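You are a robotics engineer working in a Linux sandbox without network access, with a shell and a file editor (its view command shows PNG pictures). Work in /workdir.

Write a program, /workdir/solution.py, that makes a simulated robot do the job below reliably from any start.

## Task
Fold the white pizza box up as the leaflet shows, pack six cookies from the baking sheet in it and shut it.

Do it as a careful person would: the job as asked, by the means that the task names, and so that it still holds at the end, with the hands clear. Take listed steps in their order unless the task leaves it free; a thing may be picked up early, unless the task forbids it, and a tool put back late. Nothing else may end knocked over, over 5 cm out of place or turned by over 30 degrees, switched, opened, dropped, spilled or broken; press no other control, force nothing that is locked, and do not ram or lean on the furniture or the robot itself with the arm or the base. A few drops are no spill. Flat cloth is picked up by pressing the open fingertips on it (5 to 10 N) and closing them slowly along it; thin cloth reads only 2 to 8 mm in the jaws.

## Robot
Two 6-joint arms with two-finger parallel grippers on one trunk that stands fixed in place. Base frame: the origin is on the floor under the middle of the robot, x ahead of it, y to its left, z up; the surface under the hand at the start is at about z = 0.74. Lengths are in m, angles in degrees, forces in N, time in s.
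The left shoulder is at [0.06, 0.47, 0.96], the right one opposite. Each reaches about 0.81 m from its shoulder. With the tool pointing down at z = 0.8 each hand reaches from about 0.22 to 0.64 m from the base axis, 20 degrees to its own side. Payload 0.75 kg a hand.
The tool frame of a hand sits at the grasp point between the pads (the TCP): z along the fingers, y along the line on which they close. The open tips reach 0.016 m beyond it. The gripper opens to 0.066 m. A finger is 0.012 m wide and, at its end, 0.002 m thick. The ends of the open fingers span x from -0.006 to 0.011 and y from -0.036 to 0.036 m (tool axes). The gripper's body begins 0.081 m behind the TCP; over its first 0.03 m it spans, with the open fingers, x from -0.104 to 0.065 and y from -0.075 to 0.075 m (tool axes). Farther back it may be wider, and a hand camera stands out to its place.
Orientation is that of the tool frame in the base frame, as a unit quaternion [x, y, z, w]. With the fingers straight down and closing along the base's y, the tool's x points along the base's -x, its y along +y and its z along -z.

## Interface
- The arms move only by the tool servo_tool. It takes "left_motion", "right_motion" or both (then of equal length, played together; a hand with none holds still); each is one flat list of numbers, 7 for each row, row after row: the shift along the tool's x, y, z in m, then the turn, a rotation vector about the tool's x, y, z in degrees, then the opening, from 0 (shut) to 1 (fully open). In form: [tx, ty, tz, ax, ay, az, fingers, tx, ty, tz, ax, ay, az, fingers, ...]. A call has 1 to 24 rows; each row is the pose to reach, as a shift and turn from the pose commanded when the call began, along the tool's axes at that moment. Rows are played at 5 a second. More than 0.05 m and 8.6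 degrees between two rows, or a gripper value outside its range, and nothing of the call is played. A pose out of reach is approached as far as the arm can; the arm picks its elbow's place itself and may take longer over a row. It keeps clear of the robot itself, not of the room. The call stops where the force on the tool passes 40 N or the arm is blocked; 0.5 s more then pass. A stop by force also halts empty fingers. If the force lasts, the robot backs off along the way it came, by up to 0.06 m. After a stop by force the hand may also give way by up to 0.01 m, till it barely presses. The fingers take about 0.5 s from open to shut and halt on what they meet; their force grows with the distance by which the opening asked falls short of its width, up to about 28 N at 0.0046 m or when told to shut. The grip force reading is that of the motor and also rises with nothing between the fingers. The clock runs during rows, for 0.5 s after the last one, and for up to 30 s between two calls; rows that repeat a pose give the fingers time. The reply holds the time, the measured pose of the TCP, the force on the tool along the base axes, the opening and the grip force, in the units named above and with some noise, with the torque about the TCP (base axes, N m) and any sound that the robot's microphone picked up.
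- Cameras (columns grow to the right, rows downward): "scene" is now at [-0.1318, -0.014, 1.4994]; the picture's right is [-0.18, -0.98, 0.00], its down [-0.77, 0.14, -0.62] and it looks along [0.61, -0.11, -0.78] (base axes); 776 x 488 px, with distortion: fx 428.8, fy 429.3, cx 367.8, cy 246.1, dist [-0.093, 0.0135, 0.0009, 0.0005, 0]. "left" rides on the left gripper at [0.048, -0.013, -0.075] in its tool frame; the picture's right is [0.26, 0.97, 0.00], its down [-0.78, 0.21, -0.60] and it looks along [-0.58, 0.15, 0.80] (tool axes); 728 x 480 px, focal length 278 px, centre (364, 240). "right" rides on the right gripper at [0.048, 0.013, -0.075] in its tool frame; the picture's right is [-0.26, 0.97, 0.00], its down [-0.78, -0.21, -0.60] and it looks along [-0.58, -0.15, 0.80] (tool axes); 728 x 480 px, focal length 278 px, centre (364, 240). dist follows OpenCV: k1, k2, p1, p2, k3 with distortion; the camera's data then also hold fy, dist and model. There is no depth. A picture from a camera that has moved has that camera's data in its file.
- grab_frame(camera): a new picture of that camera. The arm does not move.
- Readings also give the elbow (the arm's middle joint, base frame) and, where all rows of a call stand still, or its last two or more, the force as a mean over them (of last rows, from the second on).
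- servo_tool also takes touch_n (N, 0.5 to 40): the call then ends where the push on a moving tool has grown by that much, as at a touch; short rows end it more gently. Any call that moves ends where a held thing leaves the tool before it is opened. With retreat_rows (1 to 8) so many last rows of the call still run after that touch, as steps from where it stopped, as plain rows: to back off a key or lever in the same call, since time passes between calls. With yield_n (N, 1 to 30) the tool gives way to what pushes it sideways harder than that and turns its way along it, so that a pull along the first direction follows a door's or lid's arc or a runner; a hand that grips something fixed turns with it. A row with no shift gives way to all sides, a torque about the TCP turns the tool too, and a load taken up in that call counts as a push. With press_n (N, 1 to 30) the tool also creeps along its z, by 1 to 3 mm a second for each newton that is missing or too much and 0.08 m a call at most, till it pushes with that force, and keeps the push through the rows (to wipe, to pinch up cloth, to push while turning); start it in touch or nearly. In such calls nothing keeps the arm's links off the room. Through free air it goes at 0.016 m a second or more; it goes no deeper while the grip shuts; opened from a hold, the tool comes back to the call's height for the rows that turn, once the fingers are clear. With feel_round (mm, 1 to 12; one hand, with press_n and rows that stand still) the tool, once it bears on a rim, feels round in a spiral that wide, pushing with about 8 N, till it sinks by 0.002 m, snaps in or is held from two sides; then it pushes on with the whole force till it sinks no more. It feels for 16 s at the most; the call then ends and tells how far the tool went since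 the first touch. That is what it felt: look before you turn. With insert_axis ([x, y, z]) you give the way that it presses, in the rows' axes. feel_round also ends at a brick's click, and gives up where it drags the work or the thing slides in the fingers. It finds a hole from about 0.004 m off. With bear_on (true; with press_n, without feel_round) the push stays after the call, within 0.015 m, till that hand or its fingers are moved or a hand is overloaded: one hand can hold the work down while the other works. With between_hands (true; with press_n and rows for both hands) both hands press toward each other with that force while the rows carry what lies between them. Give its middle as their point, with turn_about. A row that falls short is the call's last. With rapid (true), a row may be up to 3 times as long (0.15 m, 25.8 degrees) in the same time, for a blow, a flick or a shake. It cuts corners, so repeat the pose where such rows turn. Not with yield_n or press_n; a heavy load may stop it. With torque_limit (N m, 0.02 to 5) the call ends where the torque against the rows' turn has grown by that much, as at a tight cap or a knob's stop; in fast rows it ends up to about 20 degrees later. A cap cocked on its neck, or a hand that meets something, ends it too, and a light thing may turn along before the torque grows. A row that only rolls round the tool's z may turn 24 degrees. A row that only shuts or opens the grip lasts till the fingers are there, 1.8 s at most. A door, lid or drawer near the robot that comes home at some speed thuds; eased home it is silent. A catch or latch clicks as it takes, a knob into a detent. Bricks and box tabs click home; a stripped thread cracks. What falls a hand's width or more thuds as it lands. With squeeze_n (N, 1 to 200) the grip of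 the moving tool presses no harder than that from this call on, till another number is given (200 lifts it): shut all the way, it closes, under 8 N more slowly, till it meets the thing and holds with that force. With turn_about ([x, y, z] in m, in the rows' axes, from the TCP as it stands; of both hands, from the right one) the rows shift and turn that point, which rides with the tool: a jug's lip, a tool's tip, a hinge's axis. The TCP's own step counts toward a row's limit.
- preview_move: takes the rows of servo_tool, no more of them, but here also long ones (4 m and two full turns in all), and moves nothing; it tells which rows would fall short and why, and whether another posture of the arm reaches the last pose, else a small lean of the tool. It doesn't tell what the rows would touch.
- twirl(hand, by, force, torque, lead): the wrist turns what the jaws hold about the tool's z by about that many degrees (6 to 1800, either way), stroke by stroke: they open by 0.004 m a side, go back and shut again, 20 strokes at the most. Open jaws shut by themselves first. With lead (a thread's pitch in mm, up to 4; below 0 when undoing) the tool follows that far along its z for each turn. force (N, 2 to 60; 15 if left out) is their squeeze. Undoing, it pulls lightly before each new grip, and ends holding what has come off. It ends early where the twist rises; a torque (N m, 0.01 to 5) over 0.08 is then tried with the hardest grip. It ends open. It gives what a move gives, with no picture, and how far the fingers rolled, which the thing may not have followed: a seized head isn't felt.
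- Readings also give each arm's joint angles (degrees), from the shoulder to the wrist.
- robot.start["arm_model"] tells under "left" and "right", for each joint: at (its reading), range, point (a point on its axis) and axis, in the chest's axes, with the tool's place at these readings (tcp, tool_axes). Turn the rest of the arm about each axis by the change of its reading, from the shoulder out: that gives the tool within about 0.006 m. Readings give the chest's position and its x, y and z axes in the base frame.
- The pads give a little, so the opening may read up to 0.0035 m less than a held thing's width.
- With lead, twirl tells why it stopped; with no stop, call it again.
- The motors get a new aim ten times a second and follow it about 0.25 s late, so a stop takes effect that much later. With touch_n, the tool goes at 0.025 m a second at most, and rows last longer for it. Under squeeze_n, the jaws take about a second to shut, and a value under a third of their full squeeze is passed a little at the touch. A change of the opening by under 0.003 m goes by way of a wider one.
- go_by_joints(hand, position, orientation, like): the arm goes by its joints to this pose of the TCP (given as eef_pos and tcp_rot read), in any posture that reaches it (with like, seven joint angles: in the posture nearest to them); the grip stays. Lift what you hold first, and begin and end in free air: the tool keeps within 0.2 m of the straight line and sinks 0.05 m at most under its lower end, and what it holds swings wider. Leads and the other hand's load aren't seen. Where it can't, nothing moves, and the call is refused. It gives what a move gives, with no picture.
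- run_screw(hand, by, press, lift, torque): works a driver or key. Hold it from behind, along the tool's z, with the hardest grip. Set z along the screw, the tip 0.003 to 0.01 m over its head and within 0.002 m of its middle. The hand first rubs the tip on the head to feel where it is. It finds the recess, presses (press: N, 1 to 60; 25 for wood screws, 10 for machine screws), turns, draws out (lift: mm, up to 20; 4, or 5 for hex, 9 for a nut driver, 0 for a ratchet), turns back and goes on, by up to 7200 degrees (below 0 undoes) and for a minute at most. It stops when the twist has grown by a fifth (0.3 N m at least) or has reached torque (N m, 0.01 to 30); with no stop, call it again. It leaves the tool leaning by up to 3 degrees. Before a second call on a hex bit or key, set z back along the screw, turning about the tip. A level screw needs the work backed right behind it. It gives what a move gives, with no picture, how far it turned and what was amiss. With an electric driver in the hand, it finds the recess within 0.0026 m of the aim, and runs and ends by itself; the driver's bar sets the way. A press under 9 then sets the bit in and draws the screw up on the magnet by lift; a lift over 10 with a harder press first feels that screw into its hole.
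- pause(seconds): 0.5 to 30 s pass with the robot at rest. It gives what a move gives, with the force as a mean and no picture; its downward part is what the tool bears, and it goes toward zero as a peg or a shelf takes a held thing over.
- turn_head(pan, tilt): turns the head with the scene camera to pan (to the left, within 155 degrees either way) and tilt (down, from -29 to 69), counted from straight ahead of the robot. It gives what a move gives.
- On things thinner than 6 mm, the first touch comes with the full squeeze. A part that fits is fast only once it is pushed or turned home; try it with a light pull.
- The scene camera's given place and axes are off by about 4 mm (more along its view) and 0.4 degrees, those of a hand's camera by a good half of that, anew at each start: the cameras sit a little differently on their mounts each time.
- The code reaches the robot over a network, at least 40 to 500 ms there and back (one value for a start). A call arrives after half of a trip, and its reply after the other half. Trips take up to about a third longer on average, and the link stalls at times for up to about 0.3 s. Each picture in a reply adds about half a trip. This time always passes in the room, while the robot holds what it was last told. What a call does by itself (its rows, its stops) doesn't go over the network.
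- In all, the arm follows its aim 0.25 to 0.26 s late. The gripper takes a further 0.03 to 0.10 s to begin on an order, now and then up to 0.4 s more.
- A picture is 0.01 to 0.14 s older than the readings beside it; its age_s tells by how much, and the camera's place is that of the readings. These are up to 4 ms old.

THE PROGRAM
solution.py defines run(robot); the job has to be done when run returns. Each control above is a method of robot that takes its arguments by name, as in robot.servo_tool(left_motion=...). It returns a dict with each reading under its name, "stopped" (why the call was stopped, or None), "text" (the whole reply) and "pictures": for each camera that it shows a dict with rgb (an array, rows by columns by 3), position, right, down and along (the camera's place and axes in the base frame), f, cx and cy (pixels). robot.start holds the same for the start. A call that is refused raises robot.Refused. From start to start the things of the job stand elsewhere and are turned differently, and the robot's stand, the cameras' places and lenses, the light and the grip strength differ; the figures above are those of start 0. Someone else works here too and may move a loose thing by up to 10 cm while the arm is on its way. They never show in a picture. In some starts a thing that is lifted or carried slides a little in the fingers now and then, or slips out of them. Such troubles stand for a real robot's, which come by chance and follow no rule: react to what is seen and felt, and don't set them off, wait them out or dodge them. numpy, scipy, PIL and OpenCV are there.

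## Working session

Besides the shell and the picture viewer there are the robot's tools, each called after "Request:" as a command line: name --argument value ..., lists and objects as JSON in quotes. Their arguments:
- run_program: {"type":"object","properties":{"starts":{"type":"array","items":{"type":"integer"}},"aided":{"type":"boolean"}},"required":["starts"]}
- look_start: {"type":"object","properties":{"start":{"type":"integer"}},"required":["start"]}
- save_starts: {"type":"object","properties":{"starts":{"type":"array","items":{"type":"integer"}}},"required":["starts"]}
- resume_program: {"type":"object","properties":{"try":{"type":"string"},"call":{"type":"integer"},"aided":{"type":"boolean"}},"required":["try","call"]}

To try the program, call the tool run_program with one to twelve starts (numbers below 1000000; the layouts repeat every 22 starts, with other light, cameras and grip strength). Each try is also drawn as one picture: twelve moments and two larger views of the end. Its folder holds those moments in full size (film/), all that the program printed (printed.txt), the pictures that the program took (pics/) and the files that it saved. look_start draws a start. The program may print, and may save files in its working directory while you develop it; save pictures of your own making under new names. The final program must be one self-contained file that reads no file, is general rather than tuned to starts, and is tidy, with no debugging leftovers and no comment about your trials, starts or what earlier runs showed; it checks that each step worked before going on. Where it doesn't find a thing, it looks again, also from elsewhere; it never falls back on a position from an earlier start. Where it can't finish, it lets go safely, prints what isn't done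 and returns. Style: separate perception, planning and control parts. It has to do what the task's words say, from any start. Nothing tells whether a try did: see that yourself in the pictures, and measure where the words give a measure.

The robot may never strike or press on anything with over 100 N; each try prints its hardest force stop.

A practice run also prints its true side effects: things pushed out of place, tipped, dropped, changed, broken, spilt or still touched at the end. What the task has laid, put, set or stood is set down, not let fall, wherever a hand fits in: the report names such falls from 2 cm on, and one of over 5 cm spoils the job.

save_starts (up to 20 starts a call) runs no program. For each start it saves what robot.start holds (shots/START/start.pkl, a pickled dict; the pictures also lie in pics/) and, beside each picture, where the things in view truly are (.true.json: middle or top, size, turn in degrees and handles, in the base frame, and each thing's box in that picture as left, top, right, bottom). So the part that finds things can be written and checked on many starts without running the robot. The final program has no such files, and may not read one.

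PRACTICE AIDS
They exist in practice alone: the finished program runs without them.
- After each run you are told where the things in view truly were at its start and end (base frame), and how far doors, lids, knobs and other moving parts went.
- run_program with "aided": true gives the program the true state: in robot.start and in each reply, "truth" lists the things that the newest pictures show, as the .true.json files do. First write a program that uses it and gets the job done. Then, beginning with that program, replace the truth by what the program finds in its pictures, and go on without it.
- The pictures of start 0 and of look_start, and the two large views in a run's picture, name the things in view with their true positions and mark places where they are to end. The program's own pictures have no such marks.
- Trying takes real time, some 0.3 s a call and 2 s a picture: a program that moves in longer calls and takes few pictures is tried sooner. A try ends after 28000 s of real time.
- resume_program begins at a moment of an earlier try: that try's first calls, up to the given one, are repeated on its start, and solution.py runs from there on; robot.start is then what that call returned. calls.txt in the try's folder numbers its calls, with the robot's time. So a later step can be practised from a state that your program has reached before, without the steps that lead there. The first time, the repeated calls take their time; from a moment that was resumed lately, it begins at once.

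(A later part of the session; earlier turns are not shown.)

```bash
cd /workdir; sed -n 1,420p src/e_job.py
```

```text
# ============================================================================
# The job
# ============================================================================

# A flat flap follows the finger only if that reaches the table and lies flat on its edge.
# These dips and twists of the hand are tried in turn.
FIRST_LIFTS = [(3.6, 0), (3.6, 1.3), (3.6, -1.3), (4.3, 0), (2.9, 0), (3.6, 2.6), (3.6, -2.6)]


class Unfinished(Exception):
    """A step could not be done in several tries."""


def front_guesses():
    """Shapes of the front wall with the inner wall anywhere from straight to rolled in."""
    return [{"front": front, "rim": bend * (0.4 + bend / 1700), "inner": bend * (0.6 - bend / 1700)}
            for front in range(0, 96, 5) for bend in range(0, 181, 10) if front > 25 or bend < 30]


def lid_guesses(flap, lowest=0, highest=186):
    """Shapes of the back wall and the lid, whose flap stands square once it is inside the tray."""
    return [{"lid": lid, "back": back, "flap": flap if back + lid < 170 else 90}
            for back in range(0, 91, 5) for lid in range(-6, 97, 4) if lowest <= back + lid <= highest]


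class Job:
    def __init__(self, robot):
        self.link = Link(robot)
        self.arms = self.left, self.right = Arm(self.link, "left"), Arm(self.link, "right")
        self.eyes = Eyes(self.link, self.arms)
        self.planner = Planner(self.eyes.table, self.left, self.right)
        self.misses = Counter()
        self.tray_placed = False
        self.vacated = []       # places on the baking sheet from which the right hand has taken a cookie

    @property
    def box(self):
        return self.eyes.box

    def angle(self, *names):
        return sum(self.box.angles[name] for name in names)

    def run(self):
        self.survey()
        self.calibrate()
        for name in sorted(SIDES, key=lambda side: self.raising_cost(side, self.box)):
            self.fold_up(name, 74)
        for name in ("left back ear", "right back ear", "left front ear", "right front ear"):
            self.fold_ear(name)
        self.fold_front()
        for name, goal in (("left wing", 88), ("flap", 52), ("right wing", 88)):
            self.fold_up(name, goal)
        self.pack()
        self.close_lid()

    # --- trying, looking and getting about ---

    def persist(self, what, done, act, tries, guesses=tuple):
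        """Act until `done`; after a setback get clear, look afresh with these guesses, and go on from there."""
        for _ in range(tries):
            if done():
                return
            try:
                act()
            except Setback as setback:
                print(f"{what}: {setback}")
                self.stand_clear()
                self.look_afresh(what, guesses())
        if not done():
            raise Unfinished(what)

    def stand_clear(self):
        for arm in self.arms:
            if not arm.parked:
                arm.withdraw()
        for arm in self.arms * 2:
            with contextlib.suppress(Setback):
                self.park(arm)

    def look_afresh(self, what, guesses):
        others = [angles_between(name, -2, 100, 4) for name in CREASES if self.angle(name) > 3
                  and name not in ("rim", "inner") and "ear" not in name
                  and not any(name in options[0] for options in guesses)]
        for y, more in ((None, []), (0, []), (200, []), (None, others), (100, others)):
            with contextlib.suppress(Setback):
                if y is not None:
                    height = (self.box.top() - TABLE) / MM + 90
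                    plan = self.planner.leaning(self.right, self.box, [(x, y, height) for x in (0, 50, -50)], (180, 0))
                    self.travel(self.right, plan.poses(self.box)[0])
                self.eyes.look(None if y is None else self.right, list(guesses) + more, 6)
                return
        raise Unfinished(f"{what}: the box cannot be made out")

    def travel(self, arm, pose, hold=1):
        height = TABLE + 0.25 if self.box is None else max(TABLE + 0.09, self.box.top() + 0.045)
        arm.travel(pose, height, hold)

    def park(self, arm):
        if not arm.parked:
            side = 1 if arm is self.left else -1
            self.travel(arm, Pose(vec(0.29, side * 0.46, 0.99), rot_z(-side * 30) @ DOWN, press=0), hold=0)
            arm.parked = True

    def make_way_for(self, arm):
        self.park(self.left if arm is self.right else self.right)

    def approach(self, plan, hover=None, alone=True):
        """Go to a plan's first pose, look again from there, and give its poses for the box as it is now."""
        if plan.cost >= 100:
            raise Setback("out of reach")
        if alone:
            self.make_way_for(plan.arm)
        for _ in range(3):
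            before = self.box
            self.travel(plan.arm, (hover(before) if hover else plan.poses(before)[0])._replace(press=0))
            self.eyes.look(plan.arm)
            poses = plan.poses(self.box)
            if math.dist(before.middle, self.box.middle) < 0.012 and abs(before.yaw - self.box.yaw) < 4:
                return poses
            if self.planner.strain(plan.arm, poses) > max(plan.cost, 10) + 15:
                break
        raise Setback("the box has been moved")

    def pinch(self, arm, pose, squeeze=200):
        arm.reach(pose._replace(press=0))
        if not 0.3 * MM < arm.shut(squeeze) < 6 * MM:
            raise Setback("the fingers missed the card")

    def arrange(self, cost_at):
        """Move the box, if need be, to where the next manoeuvre is easy."""
        plan = self.planner.place(self.box, cost_at)
        if plan is None:
            return
        arm, poses = plan.arm, self.approach(plan)
        if poses[1].press:
            arm.move([shifted(poses[1], UP * 8 * MM, press=0), shifted(poses[1], UP * MM, press=6, lever=0)])
            arm.move([shifted(poses[2], UP * MM, press=6)], step=0.006, hold=3)
            arm.move([shifted(arm.aim(), UP * rise, press=0) for rise in (0.004, 0.05)], hold=0)
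            shift, spin = poses[2].tip - poses[1].tip, 0
        else:
            self.pinch(arm, poses[1])
            arm.move([shifted(poses[2], UP * MM, opening=0)], step=0.012, swing=3)
            arm.let_go(0.05, 0.04)
            spin = turn_of(poses[2].axes @ poses[1].axes.T)[2]
            shift = poses[2].tip + rot_z(spin) @ (self.box.middle - poses[1].tip) - self.box.middle
        self.eyes.box = self.box.placed(self.box.x + shift[0], self.box.y + shift[1], self.box.yaw + spin)
        self.eyes.look(arm, give=5)

    # --- finding the blank and calibrating the arms ---

    def survey(self):
        for arm in self.arms:
            self.park(arm)
        for pan, tilt in ((-12, 54), (15, 54), (-35, 54), (-12, 42)):
            self.link.call("turn_head", pan=pan, tilt=tilt)
            if self.eyes.find_blank():
                return
        raise Unfinished("finding the flat box")

    def calibrate(self):
        stations = {self.right: ([(0, 30, 190, 0, 0), (20, -60, 110, 0, 0), (-50, 20, 110, 70, 15), (40, 60, 110, -60, 0),
                                  (-30, 240, 110, -100, 0), (-20, 150, 120, 180, 10)], 30),
                    self.left: ([(0, -150, 190, 90, 0), (30, -190, 120, 90, 0), (0, -120, 120, 140, 25),
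                                 (50, -150, 120, 40, 10), (0, -80, 140, 180, 15)], -128)}
        for arm, (views, tap_y) in stations.items():
            todo, calibration = itertools.cycle(views), self.eyes.calibrations[arm]
            self.persist(f"calibrating the {arm.hand} arm", lambda: len(calibration.sights) >= len(views) - 1,
                         lambda: self.take_sight(arm, *next(todo)), 12)
            self.persist(f"touching down with the {arm.hand} hand", lambda: calibration.taps,
                         lambda: self.take_tap(arm, tap_y), 3)

    def take_sight(self, arm, x, y, z, yaw, lean):
        points = [(x + dx, y + dy, z) for dy in (0, 40, -40) for dx in (0, 45, -45)]
        plan = self.planner.leaning(arm, self.box, points, [yaw + 180], lean)
        if plan.cost < 30:
            self.make_way_for(arm)
            self.travel(arm, plan.poses(self.box)[0]._replace(opening=OPEN))
            before = self.box
            self.eyes.look()
            if math.dist(before.middle, self.box.middle) < 3 * MM and abs(before.yaw - self.box.yaw) < 0.7:
                self.eyes.box = before
            self.eyes.sight(arm)

    def take_tap(self, arm, y):
        down = self.approach(self.planner.pin(arm, self.box, y))[1]
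        arm.move([shifted(down, UP * 9 * MM, press=0)])
        for depth in vec(0, 4, 8) * MM:
            arm.move([shifted(down, -UP * depth, press=12, lever=0)], step=0.005, hold=2)
            if arm.true_pose().tip[2] > down.tip[2] - depth - 3 * MM:
                break
        self.eyes.calibrations[arm].tap(down.tip[2])
        arm.move([shifted(down, UP * rise, press=0) for rise in (0.004, 0.03)])

    # --- sides, wings and flap ---

    def raising_cost(self, name, box):
        cost = self.planner.lever(box, name).cost if box.angles[name] < 48 else 0
        if name != "flap":
            cost += self.planner.overbend(box.bent({name: max(60, box.angles[name])}), name, quick=True).cost
        return cost

    def fold_up(self, name, goal):
        def act():
            now = self.angle(name)
            if now >= 72 and "wing" in name:
                self.arrange(lambda box: self.planner.flatten(box, name).cost)
                return self.flatten(name)
            self.arrange(functools.partial(self.raising_cost, name))
            plan = self.planner.overbend(self.box, name) if now >= 48 else None
            if plan and now >= plan.option[1] - 17:
                return self.overbend(plan, name)
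            return self.lever_up(name)

        self.persist(f"folding the {name} up", lambda: self.angle(name) >= goal, act, 16,
                     lambda: [angles_between(name, 0, 110)])

    def lever_up(self, name):
        plan = self.planner.lever(self.box, name)
        arm, lever = plan.arm, Lever(self.box, name, plan.option[1:])
        hover = lever.pose(0, OPEN, 0.012)
        here = arm.aim()
        if math.dist(here.tip, hover.tip) > 0.04 or np.linalg.norm(turn_of(here.axes.T @ hover.axes)) > 10:
            self.approach(plan, lambda box: Lever(box, name, plan.option[1:]).pose(0, OPEN, 0.02))
            lever = Lever(self.box, name, plan.option[1:])
        try:
            self.stroke(arm, lever, name)
        except Stopped:
            self.misses[name, "force"] += 1
        here = arm.aim()
        arm.move([shifted(here, UP * 4 * MM, press=0), shifted(here, UP * 6 * MM, opening=OPEN),
                  lever.pose(0, OPEN, 0.012)], hold=0)
        highest = 14 if lever.angle < 3 else 50 if lever.angle < 12 else 85
        self.eyes.look(arm, [angles_between(name, max(0, lever.angle - 5), highest, 2)])
        self.misses[name] += self.angle(name) < 3

    def stroke(self, arm, lever, name):
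        """One roll of the hand; the flap springs part of the way back after it."""
        flat, low = lever.angle < 3, lever.angle < 7.5
        dip, lever.twist = FIRST_LIFTS[self.misses[name] % len(FIRST_LIFTS)] if flat else (0, 0)
        roll = -dip if flat else -2.4 if low else -1.7
        press = (17 if flat else 16 if low else 15) * max(0.7, 0.88 ** self.misses[name, "force"])
        self.seat(arm, lever, roll, press)
        far = lever.axes[:, 0] @ outward(arm, lever.origin)
        inward = MM * (4 + 2 * far if flat else 2 + 2 * max(0, far) * low)
        peak = 26 + lever.angle if flat else 95 if lever.angle < 12 else 125
        rolls, widths, _ = lever.stroke(roll, peak, lever.most_roll(arm))
        grip = max(widths[-1] - (0.021 if flat else 0.014), 0.012)

        def pose(angle, shift, force):
            return lever.pose(angle, np.interp(angle, rolls, widths), 0, shift)._replace(opening=grip, press=force)

        def load(angle):
            return press + max(0, angle) * (0.45 if flat else 0.17)

        if flat:
            arm.move([pose(roll, 0, press)], hold=3, squeeze_n=8)
        arm.move([pose(roll, inward, press)], hold=2 if flat else 3, squeeze_n=14 if flat else 9 if low else 7)
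        slid = np.clip(widths[0] - arm.width(), -4 * MM, (12 if flat else 4) * MM)
        widths, inward = widths - slid, inward - max(0, slid - 4 * MM) / 2
        end = rolls[-1]
        up = (np.r_[roll + 0.4 * np.arange(1, 7), np.arange(roll + 3.4, end - 0.5, 1.2), end] if flat
              else np.r_[roll + 1, roll + 2.5, np.arange(roll + 4.5, end - 1, 3), end])
        arm.move([pose(angle, inward, load(angle)) for angle in up], hold=1 if flat else 4)
        down = np.linspace(end, roll + 3, int(end / 6) + 2)[1:]
        arm.move([pose(angle, 0, load(angle) * min(1, 0.2 + angle / 20)) for angle in down]
                 + [lever.pose(roll + 3, widths[0], MM)._replace(opening=grip), lever.pose(roll + 3, OPEN, MM)])

    def seat(self, arm, lever, roll, press):
        """Set the open fingers down astride the flap, and find the height at which they press as wanted."""
        arm.reach(lever.pose(roll, OPEN, 5 * MM))
        arm.move([lever.pose(roll, OPEN)._replace(press=0.77 * press)])
        true = arm.true_pose()
        pin = true.tip - true.axes[:, 1] * lever.sense * (arm.width() / 2 + MM)
        lever.rise = np.clip(pin[2] - lever.origin[2] - HALF_CARD, -3 * MM, 3 * MM)
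        for wanted in (0.8 * press, press):
            force = arm.reading("force")[2]
            if wanted == press and press - 1 < force < 30:
                break
            lever.rise += MM * (np.clip((force - 28) / 4, 0, 2) - np.clip((wanted + 1 - force) / 3, 0, 2))
            arm.move([lever.pose(roll, OPEN)._replace(press=press)])

    def overbend(self, plan, name):
        arm, poses = plan.arm, self.approach(plan)
        start, peak = plan.option[1:3]
        self.pinch(arm, poses[1])
        arm.move(poses[2:], step=0.012, swing=6, hold=2)
        self.link.wait(20 if name in SIDES else 12)
        arm.move([pose for pose, angle in zip(poses[:1:-1], np.linspace(peak, start, 9)) if angle > 0.6 * peak], hold=0)
        arm.let_go(0.04, 0.03)
        self.eyes.look(arm, [angles_between(name, 50, 100)])

    def flatten(self, name):
        plan = self.planner.flatten(self.box, name)
        arm, poses = plan.arm, self.approach(plan, lambda box: shifted(plan.poses(box)[0], UP * 0.012))
        arm.reach(shifted(poses[0], UP * 4 * MM, press=0))
        arm.move(poses[:1])
        arm.move(poses[1:], hold=2)
        self.link.wait(3)
        arm.move([shifted(pose, UP * 4 * MM, press=0) for pose in poses[-2:2:-1]]
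                 + [shifted(poses[3], UP * 0.035, press=0)], hold=0)
        self.eyes.look(arm, [angles_between(name, 65, 112)])

    # --- ears and front ---

    def fold_ear(self, name):
        pinned = "back" in name

        def cost_at(box):
            return self.planner.ear(box, name).cost + (self.planner.pin(self.left, box, -150).cost if pinned else 0)

        def act():
            if not (pinned and self.left.press):
                self.unpin()
                self.arrange(cost_at)
            if pinned and not self.left.press:
                down = self.approach(self.planner.pin(self.left, self.box, -150))[1]
                self.left.move([shifted(down, UP * 8 * MM, press=0)])
                self.left.move([shifted(down, UP * MM, press=10, lever=0)], step=0.003)
            plan = self.planner.ear(self.box, name)
            if pinned and plan.cost > 15 and not self.misses[name]:
                self.misses[name] += 1
                return self.unpin()
            arm, poses = plan.arm, self.approach(plan, alone=not pinned)
            self.pinch(arm, poses[1], 12)
            arm.move(poses[2:], step=0.012, swing=8, hold=2)
            self.link.wait(6)
            swung = ear_angles(self.box, name)[1:]
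            arm.move([pose for pose, angle in zip(poses[2:], swung) if angle > 80][::-1], hold=0)
            arm.let_go(0.03, 0.035)
            self.eyes.look(arm, [angles_between(name, 50, 115)], 5)

        self.persist(f"folding the {name} in", lambda: self.angle(name) >= (76 if pinned else 70), act, 6,
                     lambda: [angles_between(name, 0, 130)])

    def unpin(self):
        if self.left.press:
            here = self.left.aim()
            self.left.move([shifted(here, UP * rise, press=0) for rise in (0.003, 0.07)], hold=0)

    def fold_front(self):
        def act():
            if self.angle("front") < 28:
                self.arrange(lambda box: sum(plan.cost for plan in self.planner.scoop(box)))
                self.scoop_front()
            else:
                self.arrange(lambda box: sum(plan.cost for plan in self.planner.roll(box, quick=True)))
                self.roll_front()

        def locked():
            return self.link.clicks and self.angle("front") > 83 and self.angle("rim", "inner") > 160

        self.persist("folding the front wall and locking it", locked, act, 9, lambda: [front_guesses()])

    def scoop_front(self):
        lift, scoop = self.planner.scoop(self.box)
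        grip = self.approach(lift)[1]
        poses = scoop.poses(self.box)
        self.pinch(self.right, grip)
        grip = grip._replace(opening=0)
        self.right.move([shifted(grip, UP * 0.036)], step=0.012)
        self.travel(self.left, poses[0])
        self.left.move(poses[1:3], step=0.012)
        self.right.move([shifted(grip, UP * MM)], step=0.012)
        self.left.move(poses[3:7], step=0.02)
        self.left.move(poses[7:], step=0.02, hold=3)
        self.left.move([poses[-2], poses[-3], backed(poses[-3], 0.05)], hold=0)
        self.right.let_go(0.055, 0.04)
        self.eyes.look(self.left, [angles_between("front", 0, 70)], 5)

    def roll_front(self):
        hold, roll, _ = self.planner.roll(self.box)
        left, right = self.left, self.right
        grip = self.approach(hold)[1]
        self.pinch(right, grip)
        right.move([shifted(grip, -UP * MM, opening=0, lever=0)], hold=2)
        self.eyes.look(give=6)
        poses = self.approach(roll, alone=False)
        way, self.link.clicks = poses[:-4], 0
        left.move(way[1:5], step=0.008, swing=4, squeeze_n=200)
        for first in range(5, len(way), 2):
            left.push(way[first:first + 2], step=0.008, swing=4)
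        self.squeeze_front(poses[-4:])
        right.move([grip._replace(opening=0, press=0)])
        right.let_go(0.055, 0.04)
        self.eyes.box = self.box.bent({"front": 90, "rim": 90, "inner": 88, "left side": 89, "right side": 89})
        for attempt in range(4):
            with contextlib.suppress(Setback):
                self.eyes.look(right)
            if attempt:
                self.squeeze_front(roll.poses(self.box)[-4:])
            self.press_front_home()
            if self.link.clicks:
                break
        left.let_go(0.04, 0.06)
        self.eyes.look(left, [front_guesses()])

    def squeeze_front(self, poses):
        """Shut the rolled wall between the left hand's fingers, and keep it so with a light grip."""
        for attempt in range(4):
            self.left.push(poses[:2] if attempt == 0 else poses[1:2], step=0.005, swing=4, hold=2, squeeze_n=200)
            self.left.reach(poses[1])
            self.left.push(poses[2:], step=0.004)
            if 0.006 < self.left.shut() < 0.0105:
                self.left.move([self.left.aim()], hold=2, squeeze_n=9)
                return
        raise Setback("the inner wall did not roll in")

    def press_front_home(self):
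        """Press on the rim while the other hand's grip eases, until the tabs click into their slots."""
        left, right = self.left, self.right
        with contextlib.suppress(Setback):
            above, down = self.approach(self.planner.lock(self.box, left.body()), alone=False)
            right.reach(shifted(down, UP * 5 * MM, press=0))
            for press, squeeze in ((10, 9), (18, 9), (25, 9), (25, 5), (29, 3)):
                left.move([left.aim()], squeeze_n=squeeze)
                right.move([down._replace(press=press)], hold=2)
                if self.link.clicks or right.true_pose().tip[2] < down.tip[2] - 5 * MM:
                    break
            if self.link.clicks:
```

```bash
cd /workdir; sed -n 420,600p src/e_job.py; cat devrun.py; cat variant.py; cat ed.py
```

```text
            if self.link.clicks:
                left.move([left.aim()._replace(opening=0.03)], hold=3)
        here = right.aim()
        right.move([shifted(here, UP * 3 * MM, press=0), shifted(here, UP * 0.035 + self.box.axes[:, 1] * 0.06)])

    # --- cookies ---

    def packed(self):
        return [top for top in self.eyes.cookies if self.box.holds(top)]

    def pack(self):
        self.persist("placing the tray for packing", lambda: self.tray_placed, self.place_tray, 3)
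        self.persist("packing six cookies", lambda: len(self.packed()) >= 6, self.pack_one, 20)

    def place_tray(self):
        self.arrange(lambda box: self.planner.packing_cost(box) + self.planner.closing_cost(box))
        self.tray_placed = True

    def take_stock(self):
        for arm in self.arms:
            self.park(arm)
        self.eyes.count_cookies(self.eyes.look().views[0])

    def pack_one(self):
        """Bring one cookie to the next free place, or to where the right hand can take it over from the left."""
        self.take_stock()
        inside, slots = self.packed(), slot_tops(self.box)
        free = [slot for slot in slots if all(math.dist(slot, top) > 0.032 for top in inside)]
        loose = sorted((top for top in self.eyes.cookies if not self.box.holds(top)), key=lambda top: top[1])
        if len(inside) >= 6:
            return
        if not free or not loose:
            raise Setback("no cookie or no room for one can be seen")
        relayed = [top for top in inside if math.dist(top, slots[-1]) < 0.032]
        walls = tray_balls(self.box, [top for top in inside if math.dist(top, slots[-1]) >= 0.032])
        ways = [(0, self.left, loose[0], free[0]), (2, self.right, loose[0], free[0])]
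        ways += [(-20, self.right, top, free[0]) for top in relayed] or [(12, self.left, loose[0], free[-1])]
        ways += [(10, self.left, loose[0], spot) for spot in self.vacated
                 if spot[1] < loose[0][1] - 0.02 and math.dist(spot, loose[0]) > 0.05]
        take, top, put, goal = self.planner.transfer(ways, walls)
        self.move_cookie(take, top, put, goal)
        if take.arm is self.right and take.cost < 8 and not self.box.holds(top):
            self.vacated.append(top)

    def move_cookie(self, take, top, put, goal):
        arm = take.arm
        self.travel(arm, take.poses(top)[0]._replace(opening=OPEN))
        seen = self.eyes.cookies_near(self.eyes.hand_view(arm)[0], top, 0.07)
        if not seen or math.dist(seen[0], top) > 0.025:
            raise Setback("the cookie is not where it was")
        above, grip = take.poses(seen[0])
        opening = 0.06 if self.box.holds(top) else OPEN
        arm.reach(shifted(grip, UP * 0.025, opening=opening))
        arm.reach(grip._replace(opening=opening))
        if not 0.045 < arm.shut(9, 0.04) < 0.053:
            raise Setback("the cookie is not between the fingers")
        self.set_cookie_down(put, goal + UP * COOKIE_RADIUS * abs(sin(put.option[0] - take.option[0])))

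    def set_cookie_down(self, put, top):
        arm, before, view = put.arm, self.box, None
        self.travel(arm, put.poses(top)[0]._replace(opening=None))
        with contextlib.suppress(Setback):
            view = self.eyes.look(arm).views[1]
        if arm.width() < 0.044:
            raise Setback("the cookie has slipped out of the fingers")
        if before.holds(top):
            top = self.box.at(*before.local(top))
        if math.dist(before.middle, self.box.middle) > 0.012:
            self.travel(arm, put.poses(top)[0]._replace(opening=None))
        elif view:
            held = top + arm.true_pose().tip - put.poses(top)[1].tip
            for seen in self.eyes.cookies_near(view, held, 0.045)[:1]:
                top = top - np.clip(seen - held, -6 * MM, 6 * MM)
        above, down = (pose._replace(opening=None) for pose in put.poses(top))
        arm.move([above], hold=0)
        arm.reach(shifted(down, UP * 7 * MM), step=0.015)
        with contextlib.suppress(Stopped):
            arm.move([down], step=1.5 * MM, touch_n=6)
        here = arm.aim()
        arm.move([here._replace(opening=0.056)], hold=2)
        arm.move([shifted(here, UP * 0.065)], hold=0)

    # --- lid ---

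    def close_lid(self):
        flap = self.angle("flap")

        def act():
            if self.angle("back", "lid") < 20:
                self.arrange(self.planner.closing_cost)
            self.anchor()
            if self.angle("back", "lid") < 20:
                self.raise_lid(flap)
            self.sweep_lid()
            self.tuck_lid(flap)

        self.persist("shutting the lid", lambda: self.angle("back", "lid") > 174 and self.angle("back") > 78, act, 4,
                     lambda: [lid_guesses(flap)])

    def anchor(self):
        down = self.approach(self.planner.anchor(self.box))[1]
        self.left.reach(shifted(down, UP * 5 * MM, press=0))
        self.left.move([down])

    def raise_lid(self, flap):
        poses = self.approach(self.planner.raise_lid(self.box, self.left.body()), alone=False)
        self.pinch(self.right, poses[1], 8)
        self.right.move(poses[2:], step=0.015, swing=5, hold=5)
        self.link.wait(5)
        self.right.move(poses[-2:4:-1], step=0.02, hold=0)
        self.right.let_go(0.03, 0.05)
        self.eyes.box = self.box.bent({"back": 30})
        self.park(self.right)
        self.eyes.look(None, [lid_guesses(flap, 0, 100)])

    def sweep_lid(self):
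        poses = self.planner.sweep(self.box).poses(self.box)
        self.travel(self.right, poses[0])
        for part in (poses[1:5], poses[5:8], poses[8:11]):
            self.right.move(part, step=0.015, hold=2)
        here = self.left.aim()
        self.left.move([shifted(here, UP * 3 * MM, press=0),
                        shifted(here, UP * 0.07 - self.box.axes[:, 1] * 0.08, press=0)], hold=0)
        self.right.move(poses[11:], step=0.01, hold=2)
        self.eyes.box = self.box.bent({"back": 90, "lid": 68})

    def tuck_lid(self, flap):
        left, right = self.left, self.right
        plan = self.planner.tuck(self.box, right.body())
        left.travel(plan.poses(self.box)[0], TABLE + 0.15)
        self.eyes.look(left, [lid_guesses(flap, 120, 169)])
        if self.angle("back", "lid") < 150:
            raise Setback("the wings did not go inside the tray")
        box = self.box
        poses, toward_lid = plan.poses(box), box.axes[:, 1]
        left.move(poses[:1])
        left.reach(poses[1], step=0.008)
        above, low, behind = self.planner.backstop(box, plan.body(box, 3)).poses(box)
        right.move([shifted(backed(right.aim(), 0.03), toward_lid * 0.04)], hold=0)
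        right.travel(above, TABLE + 0.11, hold=0)
        right.move([low])
        right.reach(behind, step=0.008)
        left.push(poses[2:3], step=0.005)
        for pose in poses[3:4] + poses[3:]:
            left.push([pose], step=0.005, hold=2)
        self.link.wait(20)
        left.move([shifted(left.aim(), UP * rise) for rise in (0.003, 0.08)], hold=0)
        right.move([shifted(right.aim(), toward_lid * back + UP * rise) for back, rise in ((0.01, 0), (0.03, 0.08))])
        self.eyes.box = box.bent({"back": 90, "lid": 90, "flap": 90})
        for arm in self.arms:
            self.park(arm)
        self.eyes.look(None, [lid_guesses(flap)])


def run(robot):
    job = Job(robot)
    try:
        job.run()
        print("Done: the box is folded, packed with six cookies and shut.")
    except (Unfinished, Setback) as reason:
        print(f"Not done: {reason}.")
    job.stand_clear()
import sys,os,re,time,pickle,traceback,glob;sys.path.insert(0,'/workdir')
import numpy as np,cv2
import job
from job import *
SH={'rs':'right side','ls':'left side','rfe':'right front ear','lfe':'left front ear','rbe':'right back ear','lbe':'left back ear','fw':'front','wt':'rim','iw':'inner','bw':'back','l':'lid','rlw':'right wing','llw':'left wing','lf':'flap'}
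SN={v:k for k,v in SH.items()}
RESCUE=False
S=type('S',(),dict(n=0,clock=0,now={},cookies=[],film=False,job=None,rec=None,depth=0))
def log(*a):
    with open('log.txt','a') as f: f.write(f'{S.clock:4.0f} '+' '.join(map(str,a))+'\n')
def f1(v,d=0): return '['+' '.join(f'{x:.{d}f}' for x in v)+']'
_call=Link.call
def call(s,control,**k):
    S.n+=1;r=_call(s,control,**k);S.clock=r.get('clock',S.clock)
    if control=='grab_frame':
        for t in r.get('truth') or []:
            n=t['name'].replace('white pizza box','').strip();n=''.join(w[0] for w in n.split()) if 'pizza' in t['name'] else n
            S.now[n or 'b']=t
        c=[np.array(t['centre']) for t in r.get('truth') or [] if t['name']=='cookie']
        if c: S.cookies=c
        p=r['pictures'][k['camera']];cv2.imwrite(f'p{S.n:04d}{k["camera"][0]}.jpg',p['rgb'][...,::-1],[1,92])
    snd=[l for l in r['text'].split('\n') if re.search('click|thud|sound|crack',l)]
    if snd: log('SOUND',' '.join(snd)[:120])
    if r.get('stopped'): log('STOP',r['stopped'][:150])
    elif 'short' in r['text']: log('SHORT',[l for l in r['text'].split('\n') if 'short' in l][0][:150])
    return r
Link.call=call
def truth_box(box):
    ang={SH[k]:t['now'] for k,t in S.now.items() if k in SH and 'now' in t};b=box.bent(ang);t=S.now.get('b')
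    if t: b=b.placed(t['centre'][0],t['centre'][1],t['yaw']%360)
    return b,ang,t
def state(box,names=()):
    b,ang,t=truth_box(box);o=f'({box.x*1e3:.0f},{box.y*1e3:.0f},{box.yaw:.0f})'
    bad=False
    if t:
        e=[(box.x-b.x)*1e3,(box.y-b.y)*1e3,(box.yaw-b.yaw+180)%360-180];o+=f1(e)+(f't{t["tilt"]}' if t['tilt'] else '');bad=max(map(abs,e))>7
    for n in CREASES:
        d=box.angles[n]-ang[n] if n in ang else None
        if n in names or d is not None and abs(d)>4: o+=f' {SN[n]}={box.angles[n]:.0f}'+(f'/{ang[n]:.0f}' if n in ang else '')
        bad|=d is not None and abs(d)>(25 if n in('rim','inner') else 12)
    return o,bad
_track=job.track
def track(views,box,guesses=(),give=3.):
    S.rec=dict(n=S.n,poses=[(v.position,v.axes,v.slack) for v in views],box=(box.x,box.y,box.yaw,box.angles),guesses=guesses,give=give,truth=dict(S.now),white=S.job.eyes.white)
    pickle.dump(S.rec,open(f'k{S.n:04d}.pkl','wb'));S.seen=_track(views,box,guesses,give);return S.seen
job.track=track
_look=Eyes.look
def look(e,arm=None,guesses=(),give=3.):
    S.now={};S.inn='';names=[n for o in guesses for n in o[0]];err=None
    try: seen=_look(e,arm,guesses,give)
    except Setback as x: err=x;seen=S.seen
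    o,bad=state(seen.box,names)
    log(f' look#{S.n}{arm.hand[0] if arm else ""} m{seen.match:.2f}',o,*(['BAD'] if bad else []),*([f'ERR {err}'] if err else []),'|',S.inn)
    if RESCUE and S.now and(bad or err):
        e.box=truth_box(seen.box if not err else e.box)[0];return seen._replace(box=e.box)
    if err: raise err
    return seen
Eyes.look=look
def wrap(cls,name,before=None,after=None):
    f=getattr(cls,name)
    def g(s,*a,**k):
        if before: before(s,*a)
        r=f(s,*a,**k)
        if after: after(s,r,*a)
        return r
    setattr(cls,name,g)
def opt(o): return re.sub(r'np.float64|[\' ]','',str(tuple(round(x,3) if isinstance(x,float) else SN.get(x,x) if isinstance(x,str) else x for x in o)))
wrap(Job,'persist',lambda j,what,*a:log('##',what))
wrap(Job,'approach',lambda j,p,*a:log(' plan',getattr(p.build,'__name__','lean').replace('_poses',''),p.arm.hand[0],opt(p.option),f'c{p.cost:.0f}'))
def inn(c,angles,view):
    p,ax=c.arm.camera_pose(angles,c.arm.errors);tip=-c.arm.mount[0]@c.arm.mount[1]
    S.inn=f1((view.position-p+(view.axes-ax)@tip)*1e3)+f1(turn_of(view.axes@ax.T),1)
    if S.job.box.angles['left side']<1 and not c.taps: log(' sight',c.arm.hand[0],S.inn,f1(c.arm.errors[[0,1,2,3,4,5,12,13]],1))
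wrap(Calibration,'sight',inn)
wrap(Calibration,'tap',lambda c,h:log(' tap',c.arm.hand[0],f'{(c.arm.true_pose().tip[2]-h)*1e3:.1f}',f1(c.arm.reading('force'))),lambda c,r,h:log('   ',f1(c.arm.errors,1)))
wrap(Eyes,'find_blank',None,lambda e,r:log(' blank',r,*([state(e.box)[0],len(e.cookies),len(e.strangers)] if r else [])))
wrap(Arm,'shut',None,lambda a,r,*x:log(f'  shut {a.hand[0]} {r*1e3:.1f}'))
def near(c): return f1(min((c-t-UP*.008 for t in S.cookies),key=np.linalg.norm)*1e3) if S.cookies else ''
wrap(Eyes,'cookies_near',None,lambda e,r,v,top,span:log('  near',len(r),*([f1((r[0]-top)*1e3),'err',near(r[0])] if r else [])))
wrap(Eyes,'count_cookies',None,lambda e,r,v:log('  count',len(e.cookies),[f1(e.box.local(c)[:2]) for c in e.cookies if e.box.holds(c)]))
wrap(Job,'move_cookie',lambda j,t,top,p,s:log(' cookie',t.arm.hand[0],t.option,p.option,f'c{t.cost:.0f}/{p.cost:.0f}',f1(j.box.local(s)[:2])))
wrap(Job,'seat',None,lambda j,r,arm,l,*a:log(f'  seat rise {l.rise*1e3:.1f} F{arm.reading("force")[2]:.0f}'))
for n in('raise_lid','sweep_lid','tuck_lid','anchor','scoop_front','roll_front'): wrap(Job,n,lambda j,*a,n=n:log(' >',n))
_move=Arm.move
def move(a,poses,*x,**k):
    try: _move(a,poses,*x,**k)
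    finally:
        if not poses: pass
        elif S.lever:
            l=S.lever;t=a.true_pose();u=t.axes[:,1]*l.sense;B,A=((t.tip+s*u*(a.width()/2+MM)-l.origin)@l.axes*1e3 for s in(-1,1));v=u@l.axes
            S.now={};ex=''
            if 0:
                S.job.link.call('grab_frame',camera=a.hand);b,ang,_=truth_box(S.job.box);ex=f'#{S.n} a{ang.get(S.name,-9):.1f} d{((b.middle-S.job.box.middle)@l.axes)[0]*1e3:.0f}'
            log(f'    L w{a.width()*1e3:.1f} t{np.degrees(np.arcsin(v[2])):.1f} B{f1(B[::2],1)} A{f1(A[::2],1)} F{f1(a.reading("force")@l.axes)} g{a.reading("grip_force"):.0f}',ex)
        elif S.film:
            S.now={};S.job.link.call('grab_frame',camera='scene');n=S.n
            if S.film>1: S.job.link.call('grab_frame',camera='left')
            b,ang,t=truth_box(S.job.box)
            log(f'   #{n}',a.hand[0],f1(b.local(a.true_pose().tip)),'e',f1((b.local(a.true_pose().tip)-b.local(poses[-1].tip))),'F',f1(a.reading('force')@b.axes),f'w{a.width()*1e3:.0f}',f'({b.x*1e3:.0f},{b.y*1e3:.0f},{b.yaw:.0f})',' '.join(f'{SN[n]}={ang[n]:.0f}' for n in S.watch if n in ang))
Arm.move=move
S.lever=None
_stroke=Job.stroke
def stroke(j,arm,l,name):
    S.lever=l if l.angle<3 else None;S.name=name
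    try: _stroke(j,arm,l,name)
    finally: S.lever=None
Job.stroke=stroke
def film(n,*w): S.film=n;S.watch=w
LID='back','lid','flap','left wing','right wing'
wrap(Job,'sweep_lid',lambda j:film(1,*LID));wrap(Job,'tuck_lid',lambda j,f:film(2,*LID));wrap(Job,'stand_clear',lambda j:film(0));wrap(Job,'park',lambda j,a:film(0))
wrap(Job,'pinch',None,lambda j,r,*a:film(2,'front','rim','inner','left side','right side','right front ear','left front ear') if any(f.name=='roll_front' for f in traceback.extract_stack()) else 0)
wrap(Job,'roll_front',None,lambda j,r:film(0))
wrap(Job,'__init__',None,lambda j,r,*a:setattr(S,'job',j))
def say(s): log('!!',s);print(s)
job.print=say
def run(robot):
    m=re.search(r'start(\d+)',os.getcwd());S.start=int(m.group(1)) if m else None
    if S.start is None:
        d={int(f.split('/')[-2]):np.abs(np.array(pickle.load(open(f,'rb'))['right_eef_pos'])-robot.start['right_eef_pos']).sum() for f in glob.glob('/workdir/shots/*/start.pkl')};S.start=min(d,key=d.get)
    log(os.getcwd(),S.start)
    for t in robot.start.get('truth') or []:
        if t['name']=='white pizza box': S.now['b']=t
    exec(open('/workdir/variant.py').read(),globals())
    t0=time.process_time()
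    try: job.run(robot)
    except Exception: log(traceback.format_exc());print(traceback.format_exc()[-600:])
    log('end cpu',round(time.process_time()-t0),'calls',S.n)
def sub(f,a,b,n=1):
    f='/workdir/src/'+F[f];s=open(f).read();assert s.count(a)>=1,(f,a);assert n==0 or s.count(a)==n,(f,a,s.count(a));open(f,'w').write(s.replace(a,b))
def between(f,a,b,new):
    f='/workdir/src/'+F[f];s=open(f).read();assert s.count(a)==1,(a,s.count(a));i=s.index(a);j=s.index(b,i) if b else len(s);open(f,'w').write(s[:i]+new+s[j:])
F=dict(a='a_geometry.py',b='b_perception.py',c='c_control.py',d='d_planning.py',e='e_job.py')
```

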